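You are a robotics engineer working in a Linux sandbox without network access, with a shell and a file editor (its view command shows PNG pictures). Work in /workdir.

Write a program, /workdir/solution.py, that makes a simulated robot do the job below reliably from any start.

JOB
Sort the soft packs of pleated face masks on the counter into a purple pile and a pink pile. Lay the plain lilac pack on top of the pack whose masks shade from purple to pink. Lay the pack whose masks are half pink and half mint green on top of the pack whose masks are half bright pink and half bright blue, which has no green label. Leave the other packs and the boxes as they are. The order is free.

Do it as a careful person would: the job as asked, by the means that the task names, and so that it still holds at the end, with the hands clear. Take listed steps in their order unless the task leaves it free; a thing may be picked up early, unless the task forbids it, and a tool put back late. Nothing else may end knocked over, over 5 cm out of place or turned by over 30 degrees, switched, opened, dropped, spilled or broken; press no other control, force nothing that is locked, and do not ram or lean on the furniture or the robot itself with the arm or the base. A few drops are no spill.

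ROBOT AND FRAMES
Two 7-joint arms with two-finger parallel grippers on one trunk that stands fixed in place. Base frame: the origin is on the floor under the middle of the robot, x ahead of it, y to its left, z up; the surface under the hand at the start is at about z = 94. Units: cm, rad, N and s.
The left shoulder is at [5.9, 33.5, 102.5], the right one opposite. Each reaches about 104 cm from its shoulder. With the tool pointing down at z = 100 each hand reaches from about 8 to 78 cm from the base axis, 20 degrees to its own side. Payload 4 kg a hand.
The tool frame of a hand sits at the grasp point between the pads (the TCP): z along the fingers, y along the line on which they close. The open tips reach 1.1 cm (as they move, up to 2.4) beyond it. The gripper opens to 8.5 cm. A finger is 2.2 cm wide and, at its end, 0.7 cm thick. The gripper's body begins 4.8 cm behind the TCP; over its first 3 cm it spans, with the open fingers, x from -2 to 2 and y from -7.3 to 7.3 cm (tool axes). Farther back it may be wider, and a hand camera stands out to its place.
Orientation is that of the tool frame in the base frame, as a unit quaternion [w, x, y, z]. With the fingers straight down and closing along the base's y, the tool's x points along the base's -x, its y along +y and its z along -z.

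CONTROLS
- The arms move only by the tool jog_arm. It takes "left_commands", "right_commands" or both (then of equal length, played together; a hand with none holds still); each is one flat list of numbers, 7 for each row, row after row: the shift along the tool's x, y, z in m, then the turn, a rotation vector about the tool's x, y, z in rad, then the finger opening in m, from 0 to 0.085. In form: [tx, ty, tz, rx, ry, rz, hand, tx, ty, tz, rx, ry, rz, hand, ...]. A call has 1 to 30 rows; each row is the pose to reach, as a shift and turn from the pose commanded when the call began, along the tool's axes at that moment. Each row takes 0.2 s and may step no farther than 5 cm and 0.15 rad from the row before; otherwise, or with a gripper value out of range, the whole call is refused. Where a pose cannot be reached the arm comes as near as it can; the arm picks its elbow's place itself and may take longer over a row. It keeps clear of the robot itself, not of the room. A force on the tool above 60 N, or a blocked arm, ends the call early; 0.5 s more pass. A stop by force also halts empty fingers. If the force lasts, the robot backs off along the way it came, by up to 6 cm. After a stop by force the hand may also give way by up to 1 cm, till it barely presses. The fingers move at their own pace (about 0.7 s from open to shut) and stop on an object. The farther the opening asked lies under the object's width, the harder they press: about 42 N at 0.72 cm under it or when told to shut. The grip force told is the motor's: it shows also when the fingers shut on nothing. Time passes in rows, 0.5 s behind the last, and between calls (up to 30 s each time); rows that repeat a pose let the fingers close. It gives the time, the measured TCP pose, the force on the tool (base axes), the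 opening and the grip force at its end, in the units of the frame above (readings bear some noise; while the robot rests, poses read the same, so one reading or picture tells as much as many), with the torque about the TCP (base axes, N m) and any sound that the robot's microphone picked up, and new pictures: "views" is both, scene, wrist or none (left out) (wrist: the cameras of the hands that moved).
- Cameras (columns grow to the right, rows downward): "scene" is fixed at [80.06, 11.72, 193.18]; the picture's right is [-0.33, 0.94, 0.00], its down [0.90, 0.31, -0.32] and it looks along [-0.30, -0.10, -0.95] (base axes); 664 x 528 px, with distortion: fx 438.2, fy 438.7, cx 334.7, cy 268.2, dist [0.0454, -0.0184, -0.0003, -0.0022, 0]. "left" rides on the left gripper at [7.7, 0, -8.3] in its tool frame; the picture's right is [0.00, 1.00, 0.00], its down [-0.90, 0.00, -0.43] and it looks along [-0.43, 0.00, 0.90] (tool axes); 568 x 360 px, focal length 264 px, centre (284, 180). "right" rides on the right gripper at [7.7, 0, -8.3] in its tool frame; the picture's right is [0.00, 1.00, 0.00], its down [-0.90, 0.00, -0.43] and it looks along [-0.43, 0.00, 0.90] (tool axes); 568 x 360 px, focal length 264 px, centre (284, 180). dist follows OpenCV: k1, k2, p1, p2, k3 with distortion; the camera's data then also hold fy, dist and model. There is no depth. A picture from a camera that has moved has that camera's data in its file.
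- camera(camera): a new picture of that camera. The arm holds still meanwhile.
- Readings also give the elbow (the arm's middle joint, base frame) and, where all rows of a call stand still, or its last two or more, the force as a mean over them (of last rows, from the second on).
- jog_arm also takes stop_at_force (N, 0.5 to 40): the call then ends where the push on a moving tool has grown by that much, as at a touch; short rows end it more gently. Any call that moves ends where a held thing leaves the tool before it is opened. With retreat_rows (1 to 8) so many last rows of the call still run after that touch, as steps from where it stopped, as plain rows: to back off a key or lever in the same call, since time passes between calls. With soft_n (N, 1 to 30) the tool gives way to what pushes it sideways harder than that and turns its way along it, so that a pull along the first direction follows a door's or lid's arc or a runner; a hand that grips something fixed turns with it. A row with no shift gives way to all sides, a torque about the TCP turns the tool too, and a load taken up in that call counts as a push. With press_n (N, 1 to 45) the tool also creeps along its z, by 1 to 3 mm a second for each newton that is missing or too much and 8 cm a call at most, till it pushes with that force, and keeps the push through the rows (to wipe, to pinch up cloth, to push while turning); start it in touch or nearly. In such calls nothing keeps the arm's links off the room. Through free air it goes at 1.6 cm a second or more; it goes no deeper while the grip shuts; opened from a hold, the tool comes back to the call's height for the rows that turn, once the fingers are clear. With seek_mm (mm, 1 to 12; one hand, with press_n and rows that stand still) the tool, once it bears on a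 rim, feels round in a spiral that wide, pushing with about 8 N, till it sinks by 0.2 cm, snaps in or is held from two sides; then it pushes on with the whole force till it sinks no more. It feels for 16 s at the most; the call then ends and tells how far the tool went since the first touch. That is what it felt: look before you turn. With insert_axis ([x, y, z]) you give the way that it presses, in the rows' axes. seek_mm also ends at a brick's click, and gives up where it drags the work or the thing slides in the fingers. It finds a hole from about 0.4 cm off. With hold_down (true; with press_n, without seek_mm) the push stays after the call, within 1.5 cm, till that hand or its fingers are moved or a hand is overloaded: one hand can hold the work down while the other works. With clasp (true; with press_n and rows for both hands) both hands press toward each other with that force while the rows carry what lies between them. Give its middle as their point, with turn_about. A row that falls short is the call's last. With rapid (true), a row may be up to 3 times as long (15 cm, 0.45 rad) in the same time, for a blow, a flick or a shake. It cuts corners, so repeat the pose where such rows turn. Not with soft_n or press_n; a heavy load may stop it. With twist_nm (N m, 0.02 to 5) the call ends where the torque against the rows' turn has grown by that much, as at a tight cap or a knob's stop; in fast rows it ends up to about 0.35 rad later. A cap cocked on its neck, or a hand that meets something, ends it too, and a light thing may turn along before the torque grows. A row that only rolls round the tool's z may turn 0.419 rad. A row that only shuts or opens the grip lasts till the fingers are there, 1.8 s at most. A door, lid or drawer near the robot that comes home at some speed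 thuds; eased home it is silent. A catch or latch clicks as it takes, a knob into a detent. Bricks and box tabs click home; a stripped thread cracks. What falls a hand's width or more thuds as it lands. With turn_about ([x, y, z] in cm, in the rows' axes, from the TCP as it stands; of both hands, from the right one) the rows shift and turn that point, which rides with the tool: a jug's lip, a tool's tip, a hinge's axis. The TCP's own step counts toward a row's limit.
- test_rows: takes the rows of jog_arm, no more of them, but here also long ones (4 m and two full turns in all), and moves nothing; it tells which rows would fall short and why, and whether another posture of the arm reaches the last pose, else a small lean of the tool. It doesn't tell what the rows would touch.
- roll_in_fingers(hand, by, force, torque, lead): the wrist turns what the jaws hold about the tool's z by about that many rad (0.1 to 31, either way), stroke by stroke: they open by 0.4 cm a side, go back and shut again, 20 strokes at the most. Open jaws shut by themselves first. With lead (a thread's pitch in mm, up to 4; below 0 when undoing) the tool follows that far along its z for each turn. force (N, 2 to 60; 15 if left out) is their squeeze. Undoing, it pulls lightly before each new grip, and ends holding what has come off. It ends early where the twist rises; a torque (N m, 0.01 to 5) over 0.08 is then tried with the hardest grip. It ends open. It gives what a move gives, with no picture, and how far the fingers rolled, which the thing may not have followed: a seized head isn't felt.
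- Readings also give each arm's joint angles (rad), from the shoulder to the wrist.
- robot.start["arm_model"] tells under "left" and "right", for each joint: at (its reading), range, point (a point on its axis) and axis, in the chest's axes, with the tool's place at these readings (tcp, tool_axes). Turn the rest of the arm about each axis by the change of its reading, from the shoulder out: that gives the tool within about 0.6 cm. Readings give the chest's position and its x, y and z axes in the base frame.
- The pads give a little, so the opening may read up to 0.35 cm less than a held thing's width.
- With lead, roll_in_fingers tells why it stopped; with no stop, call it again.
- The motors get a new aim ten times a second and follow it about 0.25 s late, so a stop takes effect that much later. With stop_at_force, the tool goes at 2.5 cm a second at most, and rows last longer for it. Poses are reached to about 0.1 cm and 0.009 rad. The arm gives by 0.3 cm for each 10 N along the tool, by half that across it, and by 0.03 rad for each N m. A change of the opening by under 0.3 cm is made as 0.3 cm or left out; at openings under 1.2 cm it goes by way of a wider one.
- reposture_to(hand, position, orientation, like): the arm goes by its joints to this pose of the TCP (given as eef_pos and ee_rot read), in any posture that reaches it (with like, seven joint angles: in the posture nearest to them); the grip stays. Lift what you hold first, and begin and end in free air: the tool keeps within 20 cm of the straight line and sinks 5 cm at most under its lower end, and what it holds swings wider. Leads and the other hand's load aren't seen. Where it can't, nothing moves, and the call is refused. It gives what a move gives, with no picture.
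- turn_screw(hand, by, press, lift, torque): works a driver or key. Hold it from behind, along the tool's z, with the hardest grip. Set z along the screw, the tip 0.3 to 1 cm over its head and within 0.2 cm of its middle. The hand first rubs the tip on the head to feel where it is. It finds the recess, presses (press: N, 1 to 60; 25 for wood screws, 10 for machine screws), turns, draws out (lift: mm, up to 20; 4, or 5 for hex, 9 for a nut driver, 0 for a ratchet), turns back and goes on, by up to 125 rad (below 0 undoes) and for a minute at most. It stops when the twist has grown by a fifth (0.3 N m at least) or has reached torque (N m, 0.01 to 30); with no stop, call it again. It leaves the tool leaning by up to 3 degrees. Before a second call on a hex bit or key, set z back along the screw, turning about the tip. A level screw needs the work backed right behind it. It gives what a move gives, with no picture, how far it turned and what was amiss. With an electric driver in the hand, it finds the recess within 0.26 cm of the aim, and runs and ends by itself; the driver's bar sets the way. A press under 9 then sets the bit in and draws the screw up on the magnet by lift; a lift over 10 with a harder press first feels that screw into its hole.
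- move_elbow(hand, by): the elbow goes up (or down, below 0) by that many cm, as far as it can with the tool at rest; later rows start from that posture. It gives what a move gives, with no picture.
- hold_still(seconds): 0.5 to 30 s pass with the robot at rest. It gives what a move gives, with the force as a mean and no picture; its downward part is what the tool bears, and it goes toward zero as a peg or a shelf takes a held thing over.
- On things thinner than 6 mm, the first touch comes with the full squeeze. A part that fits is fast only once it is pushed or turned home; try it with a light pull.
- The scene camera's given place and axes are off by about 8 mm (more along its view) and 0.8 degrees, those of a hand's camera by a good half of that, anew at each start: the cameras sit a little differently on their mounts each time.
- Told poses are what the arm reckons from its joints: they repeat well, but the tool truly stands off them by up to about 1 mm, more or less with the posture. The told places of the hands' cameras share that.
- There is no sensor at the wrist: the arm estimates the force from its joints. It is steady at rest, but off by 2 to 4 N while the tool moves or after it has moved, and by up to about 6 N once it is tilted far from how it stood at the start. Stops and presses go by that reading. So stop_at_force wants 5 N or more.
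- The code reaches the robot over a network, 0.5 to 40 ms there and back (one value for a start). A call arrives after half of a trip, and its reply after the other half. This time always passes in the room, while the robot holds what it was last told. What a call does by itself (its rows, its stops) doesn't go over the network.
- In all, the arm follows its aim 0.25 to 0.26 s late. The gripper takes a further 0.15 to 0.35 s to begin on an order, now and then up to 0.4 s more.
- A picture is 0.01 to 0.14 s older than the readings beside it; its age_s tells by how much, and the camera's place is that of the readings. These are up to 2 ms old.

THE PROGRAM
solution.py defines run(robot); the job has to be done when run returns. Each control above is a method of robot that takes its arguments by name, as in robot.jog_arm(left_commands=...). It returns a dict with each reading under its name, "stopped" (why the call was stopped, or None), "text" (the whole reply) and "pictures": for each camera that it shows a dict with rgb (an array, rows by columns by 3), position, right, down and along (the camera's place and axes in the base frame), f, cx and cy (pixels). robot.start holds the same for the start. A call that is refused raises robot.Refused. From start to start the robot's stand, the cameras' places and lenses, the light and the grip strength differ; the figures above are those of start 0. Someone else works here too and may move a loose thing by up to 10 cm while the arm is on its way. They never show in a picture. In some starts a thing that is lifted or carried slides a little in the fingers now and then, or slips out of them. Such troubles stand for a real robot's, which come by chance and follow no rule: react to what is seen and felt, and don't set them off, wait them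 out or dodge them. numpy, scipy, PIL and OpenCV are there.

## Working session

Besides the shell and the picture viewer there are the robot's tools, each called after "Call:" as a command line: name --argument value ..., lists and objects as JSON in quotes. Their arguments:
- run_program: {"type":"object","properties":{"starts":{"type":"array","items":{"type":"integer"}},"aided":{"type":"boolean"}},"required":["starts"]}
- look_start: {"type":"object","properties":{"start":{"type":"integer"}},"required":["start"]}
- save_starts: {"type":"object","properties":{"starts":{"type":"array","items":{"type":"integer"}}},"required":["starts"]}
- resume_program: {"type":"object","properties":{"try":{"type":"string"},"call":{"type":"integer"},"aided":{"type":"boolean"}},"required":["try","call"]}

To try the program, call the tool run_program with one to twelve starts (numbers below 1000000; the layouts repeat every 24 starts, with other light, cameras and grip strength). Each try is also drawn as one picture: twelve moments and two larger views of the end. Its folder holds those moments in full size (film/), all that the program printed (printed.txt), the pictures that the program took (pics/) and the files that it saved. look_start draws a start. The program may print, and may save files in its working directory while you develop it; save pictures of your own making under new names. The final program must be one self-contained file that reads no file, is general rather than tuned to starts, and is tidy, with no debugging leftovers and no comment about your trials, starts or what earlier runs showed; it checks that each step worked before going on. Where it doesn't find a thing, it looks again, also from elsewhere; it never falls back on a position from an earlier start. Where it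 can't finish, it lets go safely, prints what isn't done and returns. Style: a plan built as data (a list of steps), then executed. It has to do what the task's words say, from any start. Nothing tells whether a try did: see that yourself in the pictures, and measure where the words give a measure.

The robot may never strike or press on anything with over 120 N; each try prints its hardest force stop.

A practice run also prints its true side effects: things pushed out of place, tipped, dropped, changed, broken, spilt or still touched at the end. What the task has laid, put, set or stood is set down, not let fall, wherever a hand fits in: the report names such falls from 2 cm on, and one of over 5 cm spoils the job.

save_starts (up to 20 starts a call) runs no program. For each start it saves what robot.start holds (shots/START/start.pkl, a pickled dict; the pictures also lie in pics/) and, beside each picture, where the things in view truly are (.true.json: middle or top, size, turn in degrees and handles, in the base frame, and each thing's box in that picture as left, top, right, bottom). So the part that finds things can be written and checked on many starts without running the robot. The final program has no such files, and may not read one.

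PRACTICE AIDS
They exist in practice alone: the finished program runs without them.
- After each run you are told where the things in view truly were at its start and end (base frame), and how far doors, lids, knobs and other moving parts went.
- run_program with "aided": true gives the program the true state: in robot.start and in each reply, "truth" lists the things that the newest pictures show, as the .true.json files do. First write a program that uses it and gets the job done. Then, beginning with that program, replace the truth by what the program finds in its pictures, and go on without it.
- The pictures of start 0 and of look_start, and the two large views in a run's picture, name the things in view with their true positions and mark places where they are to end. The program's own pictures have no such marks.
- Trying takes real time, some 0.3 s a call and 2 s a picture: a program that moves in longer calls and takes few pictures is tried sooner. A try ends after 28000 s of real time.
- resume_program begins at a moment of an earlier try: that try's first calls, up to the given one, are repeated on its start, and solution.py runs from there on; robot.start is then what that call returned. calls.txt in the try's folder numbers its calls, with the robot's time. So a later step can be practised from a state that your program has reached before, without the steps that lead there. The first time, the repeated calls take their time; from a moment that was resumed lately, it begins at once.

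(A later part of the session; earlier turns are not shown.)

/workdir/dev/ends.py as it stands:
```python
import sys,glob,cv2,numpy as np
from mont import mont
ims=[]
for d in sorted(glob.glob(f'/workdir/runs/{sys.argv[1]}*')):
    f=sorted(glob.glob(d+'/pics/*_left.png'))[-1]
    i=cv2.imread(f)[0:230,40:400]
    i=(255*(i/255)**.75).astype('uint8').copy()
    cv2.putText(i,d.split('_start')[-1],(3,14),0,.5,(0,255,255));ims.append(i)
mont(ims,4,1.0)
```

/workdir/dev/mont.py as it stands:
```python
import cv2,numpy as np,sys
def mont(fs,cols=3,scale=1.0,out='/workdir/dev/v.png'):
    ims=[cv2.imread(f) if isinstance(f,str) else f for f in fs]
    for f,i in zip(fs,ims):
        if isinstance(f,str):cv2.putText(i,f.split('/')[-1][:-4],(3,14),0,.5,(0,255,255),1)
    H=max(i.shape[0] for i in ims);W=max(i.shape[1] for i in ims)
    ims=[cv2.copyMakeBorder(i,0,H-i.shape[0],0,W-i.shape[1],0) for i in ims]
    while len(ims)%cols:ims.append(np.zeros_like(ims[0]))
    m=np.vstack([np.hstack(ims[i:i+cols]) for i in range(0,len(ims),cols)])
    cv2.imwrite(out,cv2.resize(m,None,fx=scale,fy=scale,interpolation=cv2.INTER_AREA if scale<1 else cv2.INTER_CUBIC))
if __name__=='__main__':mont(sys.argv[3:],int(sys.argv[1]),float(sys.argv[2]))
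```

View /workdir/dev/v.png

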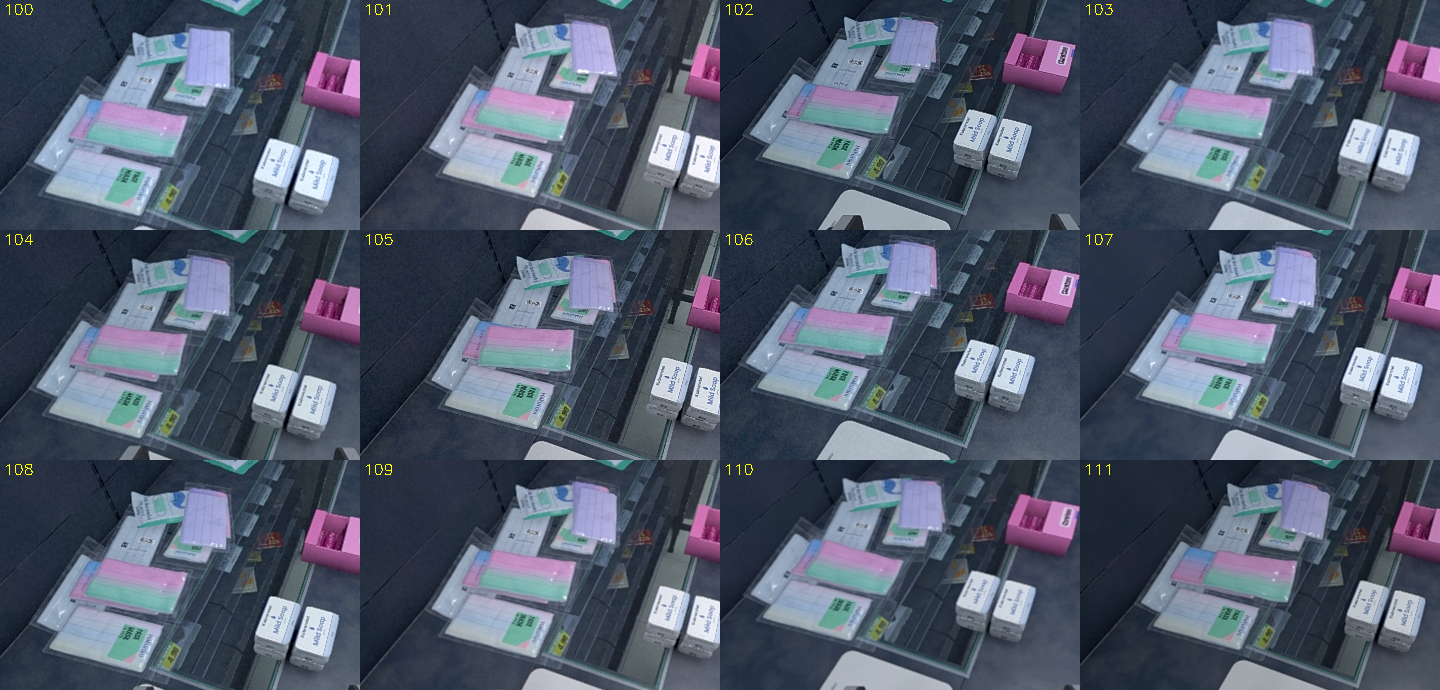

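Call:
run_program --starts '[112,113,114,115,116,117,118,119,120,121,122,123]'

```text
start 112: the program ran to its end; ended at 112 s after 67 calls; force stops 0; side effects: none; picture: runs/069_start112/film.png
truly, at the start (base frame, cm): lilac mask pack middle [40.0, 22.0, 101.3], turned -90.0 degrees; purple and pink mask pack middle [71.6, -4.8, 96.2], turned 23.0 degrees; pink and green mask pack middle [40.1, -6.0, 100.5], turned -90.0 degrees; pink and blue mask pack middle [78.2, 21.3, 96.0], turned 101.0 degrees; soap box middle [38.5, 22.0, 99.1], turned -90.0 degrees; soap box middle [45.5, 22.0, 99.1], turned -90.0 degrees; soap box middle [38.5, 22.0, 95.7], turned -90.0 degrees; soap box middle [45.5, 22.0, 95.7], turned -90.0 degrees; pink sweets box middle [38.5, -6.0, 96.7], turned 0.0 degrees; berry chew bar middle [40.5, -6.0, 95.2], turned 0.0 degrees; berry chew bar middle [43.0, -6.0, 95.2], turned 1.0 degrees; kitchen scale tare button middle [45.9, 42.5, 95.9], slid to -0.0 (shut 0.0, open 0.2); kitchen scale middle [54.5, 48.0, 94.9], turned -90.0 degrees; green-label mask pack middle [74.4, 32.8, 95.2], turned 95.0 degrees; green-label mask pack middle [72.0, 2.9, 95.5], turned 6.0 degrees
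truly, at the end (base frame, cm): lilac mask pack middle [70.8, -4.8, 97.2]; purple and pink mask pack middle [71.4, -4.9, 96.1], turned 24.0 degrees; pink and green mask pack middle [77.5, 21.0, 97.0]; pink and blue mask pack middle [78.0, 21.6, 96.0], turned 100.0 degrees; kitchen scale tare button middle [45.9, 42.5, 95.9], slid to -0.0 (shut 0.0, open 0.2); kitchen scale middle [54.5, 48.0, 94.9], turned -90.0 degrees; soap box middle [45.5, 22.0, 99.1], turned -90.0 degrees; soap box middle [38.5, 22.0, 99.1], turned -90.0 degrees; soap box middle [45.5, 22.0, 95.7], turned -90.0 degrees; soap box middle [38.5, 22.0, 95.7], turned -90.0 degrees
truly, parts that move: kitchen scale tare button slides from 0 (shut) to 2 (open) mm: -0 at the start, -0 to -0 on the way, -0 at the end
Done: the lilac pack on the purple and pink pack.
Done: the pink and green pack on the pink and blue pack.

start 113: the program ran to its end; ended at 119 s after 68 calls; force stops 0; side effects: none; picture: runs/069_start113/film.png
truly, at the start (base frame, cm): lilac mask pack middle [35.0, 17.0, 101.3], turned -90.0 degrees; purple and pink mask pack middle [66.6, -9.8, 96.2], turned 23.0 degrees; pink and green mask pack middle [35.1, -11.0, 100.5], turned -90.0 degrees; pink and blue mask pack middle [73.2, 16.3, 96.0], turned 101.0 degrees; soap box middle [40.5, 17.0, 99.1], turned -90.0 degrees; soap box middle [40.5, 17.0, 95.7], turned -90.0 degrees; soap box middle [33.5, 17.0, 95.7], turned -90.0 degrees; pink sweets box middle [33.5, -11.0, 96.7], turned 0.0 degrees; kitchen scale tare button middle [40.9, 37.5, 95.9], slid to -0.0 (shut 0.0, open 0.2); kitchen scale middle [49.5, 43.0, 94.9], turned -90.0 degrees; green-label mask pack middle [67.0, -2.1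, 95.5], turned 6.0 degrees; green-label mask pack middle [69.4, 27.8, 95.2], turned 95.0 degrees; kids mask pack middle [78.2, -11.2, 96.4], turned 128.0 degrees; white mask pack middle [82.1, 18.7, 95.8], turned -170.0 degrees; kids mask pack middle [73.7, -42.8, 94.6], turned 76.0 degrees
truly, at the end (base frame, cm): lilac mask pack middle [66.9, -10.1, 97.4]; purple and pink mask pack middle [66.3, -10.0, 96.1], turned 24.0 degrees; pink and green mask pack middle [73.9, 18.9, 96.9]; pink and blue mask pack middle [72.9, 16.7, 95.9], turned 101.0 degrees; kitchen scale tare button middle [40.9, 37.5, 95.9], slid to -0.0 (shut 0.0, open 0.2); kitchen scale middle [49.5, 43.0, 94.9], turned -90.0 degrees; soap box middle [40.5, 17.0, 99.1], turned -90.0 degrees; soap box middle [33.5, 17.0, 99.1], turned -90.0 degrees; soap box middle [40.5, 17.0, 95.7], turned -90.0 degrees
truly, parts that move: kitchen scale tare button slides from 0 (shut) to 2 (open) mm: -0 at the start, -0 to -0 on the way, -0 at the end
Done: the lilac pack on the purple and pink pack.
Done: the pink and green pack on the pink and blue pack.

start 114: the program ran to its end; ended at 116 s after 67 calls; force stops 0; side effects: none; picture: runs/069_start114/film.png
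truly, at the start (base frame, cm): lilac mask pack middle [45.0, 17.0, 101.3], turned -90.0 degrees; purple and pink mask pack middle [76.6, -9.8, 96.2], turned 23.0 degrees; pink and green mask pack middle [45.1, -11.0, 100.5], turned -90.0 degrees; pink and blue mask pack middle [83.2, 16.3, 96.0], turned 101.0 degrees; soap box middle [50.5, 17.0, 99.1], turned -90.0 degrees; soap box middle [43.5, 17.0, 95.7], turned -90.0 degrees; pink sweets box middle [43.5, -11.0, 96.7], turned 0.0 degrees; soap box middle [50.5, 17.0, 95.7], turned -90.0 degrees; berry chew bar middle [45.5, -11.0, 95.2], turned 0.0 degrees; berry chew bar middle [48.0, -11.0, 95.2], turned 1.0 degrees; kitchen scale tare button middle [50.9, 37.5, 95.9], slid to -0.0 (shut 0.0, open 0.2); kitchen scale middle [59.5, 43.0, 94.9], turned -90.0 degrees; green-label mask pack middle [77.0, -2.1, 95.5], turned 6.0 degrees; green-label mask pack middle [79.4, 27.8, 95.2], turned 95.0 degrees
truly, at the end (base frame, cm): lilac mask pack middle [76.8, -10.6, 96.1]; purple and pink mask pack middle [76.5, -9.8, 95.3]; pink and green mask pack middle [83.1, 16.9, 96.2]; pink and blue mask pack middle [82.1, 15.9, 95.2]; kitchen scale tare button middle [50.9, 37.5, 95.9], slid to -0.0 (shut 0.0, open 0.2); kitchen scale middle [59.5, 43.0, 94.9], turned -90.0 degrees; soap box middle [43.5, 17.0, 99.1], turned -90.0 degrees; soap box middle [50.5, 17.0, 99.1], turned -90.0 degrees; soap box middle [43.5, 17.0, 95.7], turned -90.0 degrees; soap box middle [50.5, 17.0, 95.7], turned -90.0 degrees; pink sweets box middle [43.5, -11.0, 96.7], turned 0.0 degrees
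truly, parts that move: kitchen scale tare button slides from 0 (shut) to 2 (open) mm: -0 at the start, -0 to -0 on the way, -0 at the end
Done: the lilac pack on the purple and pink pack.
Done: the pink and green pack on the pink and blue pack.

start 115: the program ran to its end; ended at 120 s after 69 calls; force stops 0; side effects: none; picture: runs/069_start115/film.png
truly, at the start (base frame, cm): lilac mask pack middle [40.0, 17.0, 101.3], turned -90.0 degrees; purple and pink mask pack middle [71.6, -9.8, 96.2], turned 23.0 degrees; pink and green mask pack middle [40.1, -11.0, 100.5], turned -90.0 degrees; pink and blue mask pack middle [78.2, 16.3, 96.0], turned 101.0 degrees; soap box middle [45.5, 17.0, 99.1], turned -90.0 degrees; soap box middle [38.5, 17.0, 99.1], turned -90.0 degrees; soap box middle [45.5, 17.0, 95.7], turned -90.0 degrees; soap box middle [38.5, 17.0, 95.7], turned -90.0 degrees; pink sweets box middle [38.5, -11.0, 96.7], turned 0.0 degrees; kitchen scale tare button middle [45.9, 37.5, 95.9], slid to -0.0 (shut 0.0, open 0.2); berry chew bar middle [40.5, -11.0, 95.2], turned 0.0 degrees; berry chew bar middle [43.0, -11.0, 95.2], turned 1.0 degrees; kitchen scale middle [54.5, 43.0, 94.9], turned -90.0 degrees; green-label mask pack middle [74.4, 27.8, 95.2], turned 95.0 degrees; green-label mask pack middle [72.0, -2.1, 95.5], turned 6.0 degrees
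truly, at the end (base frame, cm): lilac mask pack middle [70.4, -10.9, 97.1]; purple and pink mask pack middle [71.4, -9.9, 96.1], turned 23.0 degrees; pink and green mask pack middle [77.4, 15.9, 96.9]; pink and blue mask pack middle [78.0, 16.5, 96.0], turned 100.0 degrees; kitchen scale tare button middle [45.9, 37.5, 95.9], slid to -0.0 (shut 0.0, open 0.2); kitchen scale middle [54.5, 43.0, 94.9], turned -90.0 degrees; soap box middle [45.5, 17.0, 99.1], turned -90.0 degrees; soap box middle [38.5, 17.0, 99.1], turned -90.0 degrees; soap box middle [45.5, 17.0, 95.7], turned -90.0 degrees; soap box middle [38.5, 17.0, 95.7], turned -90.0 degrees; pink sweets box middle [38.5, -11.0, 96.7], turned 0.0 degrees
truly, parts that move: kitchen scale tare button slides from 0 (shut) to 2 (open) mm: -0 at the start, -0 to -0 on the way, -0 at the end
Done: the lilac pack on the purple and pink pack.
Done: the pink and green pack on the pink and blue pack.

start 116: the program ran to its end; ended at 120 s after 65 calls; force stops 0; side effects: none; picture: runs/069_start116/film.png
truly, at the start (base frame, cm): lilac mask pack middle [40.0, 22.0, 101.3], turned -90.0 degrees; purple and pink mask pack middle [71.6, -4.8, 96.2], turned 23.0 degrees; pink and green mask pack middle [40.1, -6.0, 100.5], turned -90.0 degrees; pink and blue mask pack middle [78.2, 21.3, 96.0], turned 101.0 degrees; soap box middle [38.5, 22.0, 99.1], turned -90.0 degrees; soap box middle [45.5, 22.0, 99.1], turned -90.0 degrees; pink sweets box middle [38.5, -6.0, 96.7], turned 0.0 degrees; berry chew bar middle [40.5, -6.0, 95.2], turned 0.0 degrees; soap box middle [38.5, 22.0, 95.7], turned -90.0 degrees; berry chew bar middle [43.0, -6.0, 95.2], turned 1.0 degrees; soap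 box middle [45.5, 22.0, 95.7], turned -90.0 degrees; kitchen scale tare button middle [45.9, 42.5, 95.9], slid to -0.0 (shut 0.0, open 0.2); kitchen scale middle [54.5, 48.0, 94.9], turned -90.0 degrees; green-label mask pack middle [72.0, 2.9, 95.5], turned 6.0 degrees
truly, at the end (base frame, cm): lilac mask pack middle [72.2, -4.6, 97.5]; purple and pink mask pack middle [71.3, -5.0, 96.1], turned 24.0 degrees; pink and green mask pack middle [78.1, 22.6, 96.9]; pink and blue mask pack middle [77.9, 21.6, 95.9], turned 101.0 degrees; kitchen scale tare button middle [45.9, 42.5, 95.9], slid to -0.0 (shut 0.0, open 0.2); kitchen scale middle [54.5, 48.0, 94.9], turned -90.0 degrees; soap box middle [45.5, 22.0, 99.1], turned -90.0 degrees; soap box middle [38.5, 22.0, 99.1], turned -90.0 degrees; soap box middle [45.5, 22.0, 95.7], turned -90.0 degrees; soap box middle [38.5, 22.0, 95.7], turned -90.0 degrees
truly, parts that move: kitchen scale tare button slides from 0 (shut) to 2 (open) mm: -0 at the start, -0 to -0 on the way, -0 at the end
Done: the lilac pack on the purple and pink pack.
Done: the pink and green pack on the pink and blue pack.

start 117: the program ran to its end; ended at 125 s after 68 calls; force stops 0; side effects: none; picture: runs/069_start117/film.png
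truly, at the start (base frame, cm): lilac mask pack middle [35.0, 17.0, 101.3], turned -90.0 degrees; purple and pink mask pack middle [66.6, -9.8, 96.2], turned 23.0 degrees; pink and green mask pack middle [35.1, -11.0, 100.5], turned -90.0 degrees; pink and blue mask pack middle [73.2, 16.3, 96.0], turned 101.0 degrees; berry chew bar middle [38.0, -11.0, 95.2], turned 1.0 degrees; berry chew bar middle [35.5, -11.0, 95.2], turned 0.0 degrees; pink sweets box middle [33.5, -11.0, 96.7], turned 0.0 degrees; berry chew bar middle [33.0, -11.0, 95.2], turned -1.0 degrees; soap box middle [40.5, 17.0, 99.1], turned -90.0 degrees; soap box middle [40.5, 17.0, 95.7], turned -90.0 degrees; green-label mask pack middle [67.0, -2.1, 95.5], turned 6.0 degrees; kitchen scale tare button middle [40.9, 37.5, 95.9], slid to -0.0 (shut 0.0, open 0.2); kids mask pack middle [78.2, -11.2, 96.4], turned 128.0 degrees; kitchen scale middle [49.5, 43.0, 94.9], turned -90.0 degrees; white mask pack middle [80.8, 1.5, 95.3], turned -167.0 degrees
truly, at the end (base frame, cm): lilac mask pack middle [65.6, -8.1, 97.2]; purple and pink mask pack middle [66.4, -9.9, 96.1], turned 24.0 degrees; pink and green mask pack middle [70.1, 16.1, 96.7]; pink and blue mask pack middle [73.0, 16.6, 95.9], turned 101.0 degrees; kitchen scale tare button middle [40.9, 37.5, 95.9], slid to -0.0 (shut 0.0, open 0.2); kitchen scale middle [49.5, 43.0, 94.9], turned -90.0 degrees; soap box middle [40.5, 17.0, 99.1], turned -90.0 degrees; soap box middle [33.5, 17.0, 99.1], turned -90.0 degrees; soap box middle [40.5, 17.0, 95.7], turned -90.0 degrees; soap box middle [33.5, 17.0, 95.7], turned -90.0 degrees
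truly, parts that move: kitchen scale tare button slides from 0 (shut) to 2 (open) mm: -0 at the start, -0 to -0 on the way, -0 at the end
Done: the lilac pack on the purple and pink pack.
Done: the pink and green pack on the pink and blue pack.

start 118: the program ran to its end; ended at 115 s after 67 calls; force stops 0; side effects: none; picture: runs/069_start118/film.png
truly, at the start (base frame, cm): lilac mask pack middle [45.0, 17.0, 101.3], turned -90.0 degrees; purple and pink mask pack middle [76.6, -9.8, 96.2], turned 23.0 degrees; pink and green mask pack middle [45.1, -11.0, 100.5], turned -90.0 degrees; pink and blue mask pack middle [83.2, 16.3, 96.0], turned 101.0 degrees; soap box middle [43.5, 17.0, 99.1], turned -90.0 degrees; soap box middle [50.5, 17.0, 99.1], turned -90.0 degrees; pink sweets box middle [43.5, -11.0, 96.7], turned 0.0 degrees; soap box middle [43.5, 17.0, 95.7], turned -90.0 degrees; berry chew bar middle [43.0, -11.0, 95.2], turned -1.0 degrees; berry chew bar middle [45.5, -11.0, 95.2], turned 0.0 degrees; soap box middle [50.5, 17.0, 95.7], turned -90.0 degrees; berry chew bar middle [48.0, -11.0, 95.2], turned 1.0 degrees; kitchen scale tare button middle [50.9, 37.5, 95.9], slid to -0.0 (shut 0.0, open 0.2); kitchen scale middle [59.5, 43.0, 94.9], turned -90.0 degrees
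truly, at the end (base frame, cm): lilac mask pack middle [77.6, -9.7, 97.5]; purple and pink mask pack middle [76.3, -10.0, 96.1], turned 24.0 degrees; pink and green mask pack middle [84.0, 15.9, 97.1]; pink and blue mask pack middle [82.9, 16.6, 96.0], turned 100.0 degrees; kitchen scale tare button middle [50.9, 37.5, 95.9], slid to -0.0 (shut 0.0, open 0.2); kitchen scale middle [59.5, 43.0, 94.9], turned -90.0 degrees; soap box middle [43.5, 17.0, 99.1], turned -90.0 degrees; soap box middle [50.5, 17.0, 99.1], turned -90.0 degrees; soap box middle [43.5, 17.0, 95.7], turned -90.0 degrees; soap box middle [50.5, 17.0, 95.7], turned -90.0 degrees; pink sweets box middle [43.5, -11.0, 96.7], turned 0.0 degrees
truly, parts that move: kitchen scale tare button slides from 0 (shut) to 2 (open) mm: -0 at the start, -0 to -0 on the way, -0 at the end
Done: the lilac pack on the purple and pink pack.
Done: the pink and green pack on the pink and blue pack.

start 119: the program ran to its end; ended at 125 s after 74 calls; force stops 0; side effects: none; picture: runs/069_start119/film.png
truly, at the start (base frame, cm): lilac mask pack middle [40.0, 17.0, 101.3], turned -90.0 degrees; purple and pink mask pack middle [71.6, -9.8, 96.2], turned 23.0 degrees; pink and green mask pack middle [40.1, -11.0, 100.5], turned -90.0 degrees; pink and blue mask pack middle [78.2, 16.3, 96.0], turned 101.0 degrees; soap box middle [38.5, 17.0, 99.1], turned -90.0 degrees; soap box middle [45.5, 17.0, 99.1], turned -90.0 degrees; soap box middle [38.5, 17.0, 95.7], turned -90.0 degrees; soap box middle [45.5, 17.0, 95.7], turned -90.0 degrees; pink sweets box middle [38.5, -11.0, 96.7], turned 0.0 degrees; kitchen scale tare button middle [45.9, 37.5, 95.9], slid to -0.0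 (shut 0.0, open 0.2); kitchen scale middle [54.5, 43.0, 94.9], turned -90.0 degrees; green-label mask pack middle [74.4, 27.8, 95.2], turned 95.0 degrees; green-label mask pack middle [72.0, -2.1, 95.5], turned 6.0 degrees
truly, at the end (base frame, cm): lilac mask pack middle [71.6, -9.4, 96.7]; purple and pink mask pack middle [71.3, -9.8, 95.8]; pink and green mask pack middle [75.8, 15.7, 97.0]; pink and blue mask pack middle [76.6, 16.9, 95.9], turned 101.0 degrees; kitchen scale tare button middle [45.9, 37.5, 95.9], slid to -0.0 (shut 0.0, open 0.2); kitchen scale middle [54.5, 43.0, 94.9], turned -90.0 degrees; soap box middle [45.5, 17.0, 99.1], turned -90.0 degrees; soap box middle [38.5, 17.0, 99.1], turned -90.0 degrees; soap box middle [45.5, 17.0, 95.7], turned -90.0 degrees; soap box middle [38.5, 17.0, 95.7], turned -90.0 degrees; pink sweets box middle [38.5, -11.0, 96.7], turned 0.0 degrees
truly, parts that move: kitchen scale tare button slides from 0 (shut) to 2 (open) mm: -0 at the start, -0 to -0 on the way, -0 at the end
Done: the lilac pack on the purple and pink pack.
Done: the pink and green pack on the pink and blue pack.

start 120: the program ran to its end; ended at 121 s after 69 calls; force stops 0; side effects: none; picture: runs/069_start120/film.png
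truly, at the start (base frame, cm): lilac mask pack middle [40.0, 22.0, 101.3], turned -90.0 degrees; purple and pink mask pack middle [71.6, -4.8, 96.2], turned 23.0 degrees; pink and green mask pack middle [40.1, -6.0, 100.5], turned -90.0 degrees; pink and blue mask pack middle [78.2, 21.3, 96.0], turned 101.0 degrees; soap box middle [38.5, 22.0, 99.1], turned -90.0 degrees; soap box middle [45.5, 22.0, 99.1], turned -90.0 degrees; pink sweets box middle [38.5, -6.0, 96.7], turned 0.0 degrees; berry chew bar middle [40.5, -6.0, 95.2], turned 0.0 degrees; soap box middle [38.5, 22.0, 95.7], turned -90.0 degrees; berry chew bar middle [43.0, -6.0, 95.2], turned 1.0 degrees; soap box middle [45.5, 22.0, 95.7], turned -90.0 degrees; kitchen scale tare button middle [45.9, 42.5, 95.9], slid to -0.0 (shut 0.0, open 0.2); kitchen scale middle [54.5, 48.0, 94.9], turned -90.0 degrees; green-label mask pack middle [72.0, 2.9, 95.5], turned 6.0 degrees
truly, at the end (base frame, cm): lilac mask pack middle [71.1, -5.0, 97.3]; purple and pink mask pack middle [71.4, -4.9, 96.1], turned 24.0 degrees; pink and green mask pack middle [78.1, 20.5, 97.1]; pink and blue mask pack middle [78.0, 21.6, 96.0], turned 100.0 degrees; kitchen scale tare button middle [45.9, 42.5, 95.9], slid to -0.0 (shut 0.0, open 0.2); kitchen scale middle [54.5, 48.0, 94.9], turned -90.0 degrees; soap box middle [45.5, 22.0, 99.1], turned -90.0 degrees; soap box middle [38.5, 22.0, 99.1], turned -90.0 degrees; soap box middle [45.5, 22.0, 95.7], turned -90.0 degrees; soap box middle [38.5, 22.0, 95.7], turned -90.0 degrees
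truly, parts that move: kitchen scale tare button slides from 0 (shut) to 2 (open) mm: -0 at the start, -0 to -0 on the way, -0 at the end
Done: the lilac pack on the purple and pink pack.
Done: the pink and green pack on the pink and blue pack.

start 121: the program ran to its end; ended at 134 s after 77 calls; force stops 0; side effects: none; picture: runs/069_start121/film.png
truly, at the start (base frame, cm): lilac mask pack middle [35.0, 17.0, 101.3], turned -90.0 degrees; purple and pink mask pack middle [66.6, -9.8, 96.2], turned 23.0 degrees; pink and green mask pack middle [35.1, -11.0, 100.5], turned -90.0 degrees; pink and blue mask pack middle [73.2, 16.3, 96.0], turned 101.0 degrees; soap box middle [40.5, 17.0, 99.1], turned -90.0 degrees; berry chew bar middle [38.0, -11.0, 95.2], turned 1.0 degrees; berry chew bar middle [35.5, -11.0, 95.2], turned 0.0 degrees; pink sweets box middle [33.5, -11.0, 96.7], turned 0.0 degrees; kitchen scale tare button middle [40.9, 37.5, 95.9], slid to -0.0 (shut 0.0, open 0.2); kitchen scale middle [49.5, 43.0, 94.9], turned -90.0 degrees; green-label mask pack middle [67.0, -2.1, 95.5], turned 6.0 degrees; green-label mask pack middle [69.4, 27.8, 95.2], turned 95.0 degrees; kids mask pack middle [78.2, -11.2, 96.4], turned 128.0 degrees; kids mask pack middle [73.7, -42.8, 94.6], turned 76.0 degrees
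truly, at the end (base frame, cm): lilac mask pack middle [67.7, -8.1, 97.5]; purple and pink mask pack middle [66.3, -10.2, 96.0], turned 24.0 degrees; pink and green mask pack middle [71.7, 18.9, 96.8]; pink and blue mask pack middle [72.6, 16.7, 95.9], turned 102.0 degrees; kitchen scale tare button middle [40.9, 37.5, 95.9], slid to -0.0 (shut 0.0, open 0.2); kitchen scale middle [49.5, 43.0, 94.9], turned -90.0 degrees; soap box middle [40.5, 17.0, 99.1], turned -90.0 degrees; soap box middle [33.5, 17.0, 99.1], turned -90.0 degrees; soap box middle [40.5, 17.0, 95.7], turned -90.0 degrees
truly, parts that move: kitchen scale tare button slides from 0 (shut) to 2 (open) mm: -0 at the start, -0 to -0 on the way, -0 at the end
Done: the lilac pack on the purple and pink pack.
Done: the pink and green pack on the pink and blue pack.

start 122: the program ran to its end; ended at 124 s after 67 calls; force stops 0; side effects: none; picture: runs/069_start122/film.png
truly, at the start (base frame, cm): lilac mask pack middle [45.0, 17.0, 101.3], turned -90.0 degrees; purple and pink mask pack middle [76.6, -9.8, 96.2], turned 23.0 degrees; pink and green mask pack middle [45.1, -11.0, 100.5], turned -90.0 degrees; pink and blue mask pack middle [83.2, 16.3, 96.0], turned 101.0 degrees; pink sweets box middle [43.5, -11.0, 96.7], turned 0.0 degrees; berry chew bar middle [45.5, -11.0, 95.2], turned 0.0 degrees; berry chew bar middle [48.0, -11.0, 95.2], turned 1.0 degrees; soap box middle [43.5, 17.0, 99.1], turned -90.0 degrees; soap box middle [43.5, 17.0, 95.7], turned -90.0 degrees; soap box middle [50.5, 17.0, 99.1], turned -90.0 degrees; soap box middle [50.5, 17.0, 95.7], turned -90.0 degrees; kitchen scale tare button middle [50.9, 37.5, 95.9], slid to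 -0.0 (shut 0.0, open 0.2); green-label mask pack middle [77.0, -2.1, 95.5], turned 6.0 degrees
truly, at the end (base frame, cm): lilac mask pack middle [78.4, -9.7, 97.6]; purple and pink mask pack middle [76.3, -9.9, 96.1], turned 24.0 degrees; pink and green mask pack middle [83.7, 15.8, 97.1]; pink and blue mask pack middle [83.0, 16.6, 95.9], turned 101.0 degrees; kitchen scale tare button middle [50.9, 37.5, 95.9], slid to -0.0 (shut 0.0, open 0.2); kitchen scale middle [59.5, 43.0, 94.9], turned -90.0 degrees; soap box middle [43.5, 17.0, 99.1], turned -90.0 degrees; soap box middle [50.5, 17.0, 99.1], turned -90.0 degrees; soap box middle [43.5, 17.0, 95.7], turned -90.0 degrees; soap box middle [50.5, 17.0, 95.7], turned -90.0 degrees; pink sweets box middle [43.5, -11.0, 96.7], turned 0.0 degrees
truly, parts that move: kitchen scale tare button slides from 0 (shut) to 2 (open) mm: -0 at the start, -0 to -0 on the way, -0 at the end
Done: the lilac pack on the purple and pink pack.
Done: the pink and green pack on the pink and blue pack.

start 123: the program ran to its end; ended at 122 s after 67 calls; force stops 0; side effects: none; picture: runs/069_start123/film.png
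truly, at the start (base frame, cm): lilac mask pack middle [40.0, 17.0, 101.3], turned -90.0 degrees; purple and pink mask pack middle [71.6, -9.8, 96.2], turned 23.0 degrees; pink and green mask pack middle [40.1, -11.0, 100.5], turned -90.0 degrees; pink and blue mask pack middle [78.2, 16.3, 96.0], turned 101.0 degrees; pink sweets box middle [38.5, -11.0, 96.7], turned 0.0 degrees; berry chew bar middle [43.0, -11.0, 95.2], turned 1.0 degrees; berry chew bar middle [40.5, -11.0, 95.2], turned 0.0 degrees; soap box middle [45.5, 17.0, 99.1], turned -90.0 degrees; soap box middle [38.5, 17.0, 95.7], turned -90.0 degrees; soap box middle [45.5, 17.0, 95.7], turned -90.0 degrees; kitchen scale tare button middle [45.9, 37.5, 95.9], slid to -0.0 (shut 0.0, open 0.2); green-label mask pack middle [72.0, -2.1, 95.5], turned 6.0 degrees; kitchen scale middle [54.5, 43.0, 94.9], turned -90.0 degrees; kids mask pack middle [83.2, -11.2, 96.4], turned 128.0 degrees
truly, at the end (base frame, cm): lilac mask pack middle [71.5, -10.3, 97.3]; purple and pink mask pack middle [71.3, -9.9, 96.1], turned 24.0 degrees; pink and green mask pack middle [77.7, 16.1, 97.0]; pink and blue mask pack middle [78.0, 16.6, 95.9], turned 100.0 degrees; kitchen scale tare button middle [45.9, 37.5, 95.9], slid to -0.0 (shut 0.0, open 0.2); kitchen scale middle [54.5, 43.0, 94.9], turned -90.0 degrees; soap box middle [45.5, 17.0, 99.1], turned -90.0 degrees; soap box middle [38.5, 17.0, 99.1], turned -90.0 degrees; soap box middle [45.5, 17.0, 95.7], turned -90.0 degrees; soap box middle [38.5, 17.0, 95.7], turned -90.0 degrees; pink sweets box middle [38.5, -11.0, 96.7], turned 0.0 degrees
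truly, parts that move: kitchen scale tare button slides from 0 (shut) to 2 (open) mm: -0 at the start, -0 to -0 on the way, -0 at the end
Done: the lilac pack on the purple and pink pack.
Done: the pink and green pack on the pink and blue pack.
```

```bash
cd /workdir/dev; python3 ends.py 069; cd ..; cmp solution.py runs/069_start123/solution.py && echo "same as tried"; grep -nE "open\(|truth|pickle|imwrite|imread|np\.load|start [0-9]|trial[^_s]|debug" solution.py; grep -h failed runs/06[89]_*/printed.txt; for s in 102; do echo $s; cut -d' ' -f4 runs/068_start$s/calls.txt | grep -c test_rows; done; for s in 119 121; do echo $s; cut -d' ' -f4 runs/069_start$s/calls.txt | grep -c test_rows; done; grep -c test_rows runs/06[89]_*/calls.txt | grep -v ':4'
```

```text
same as tried
102
7
119
7
121
7
runs/068_start102/calls.txt:7
runs/069_start119/calls.txt:7
runs/069_start121/calls.txt:7
```

View /workdir/dev/v.png

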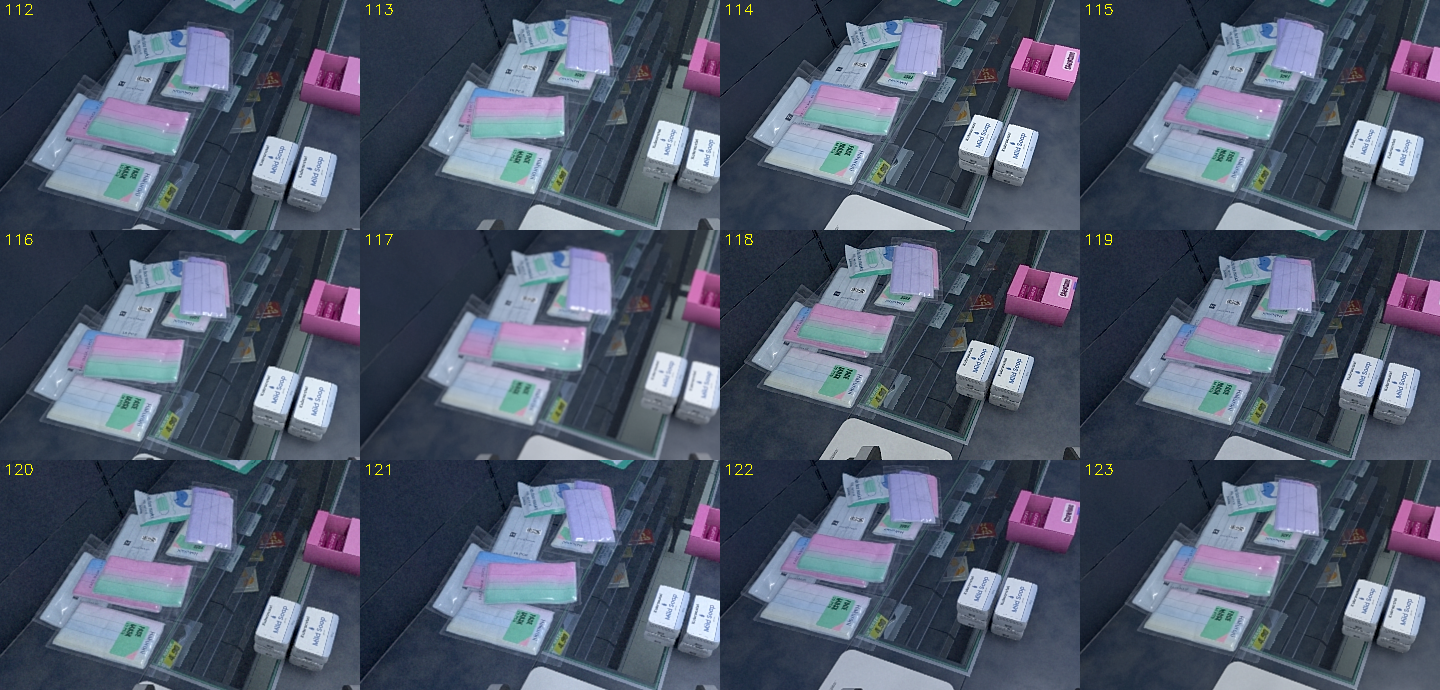

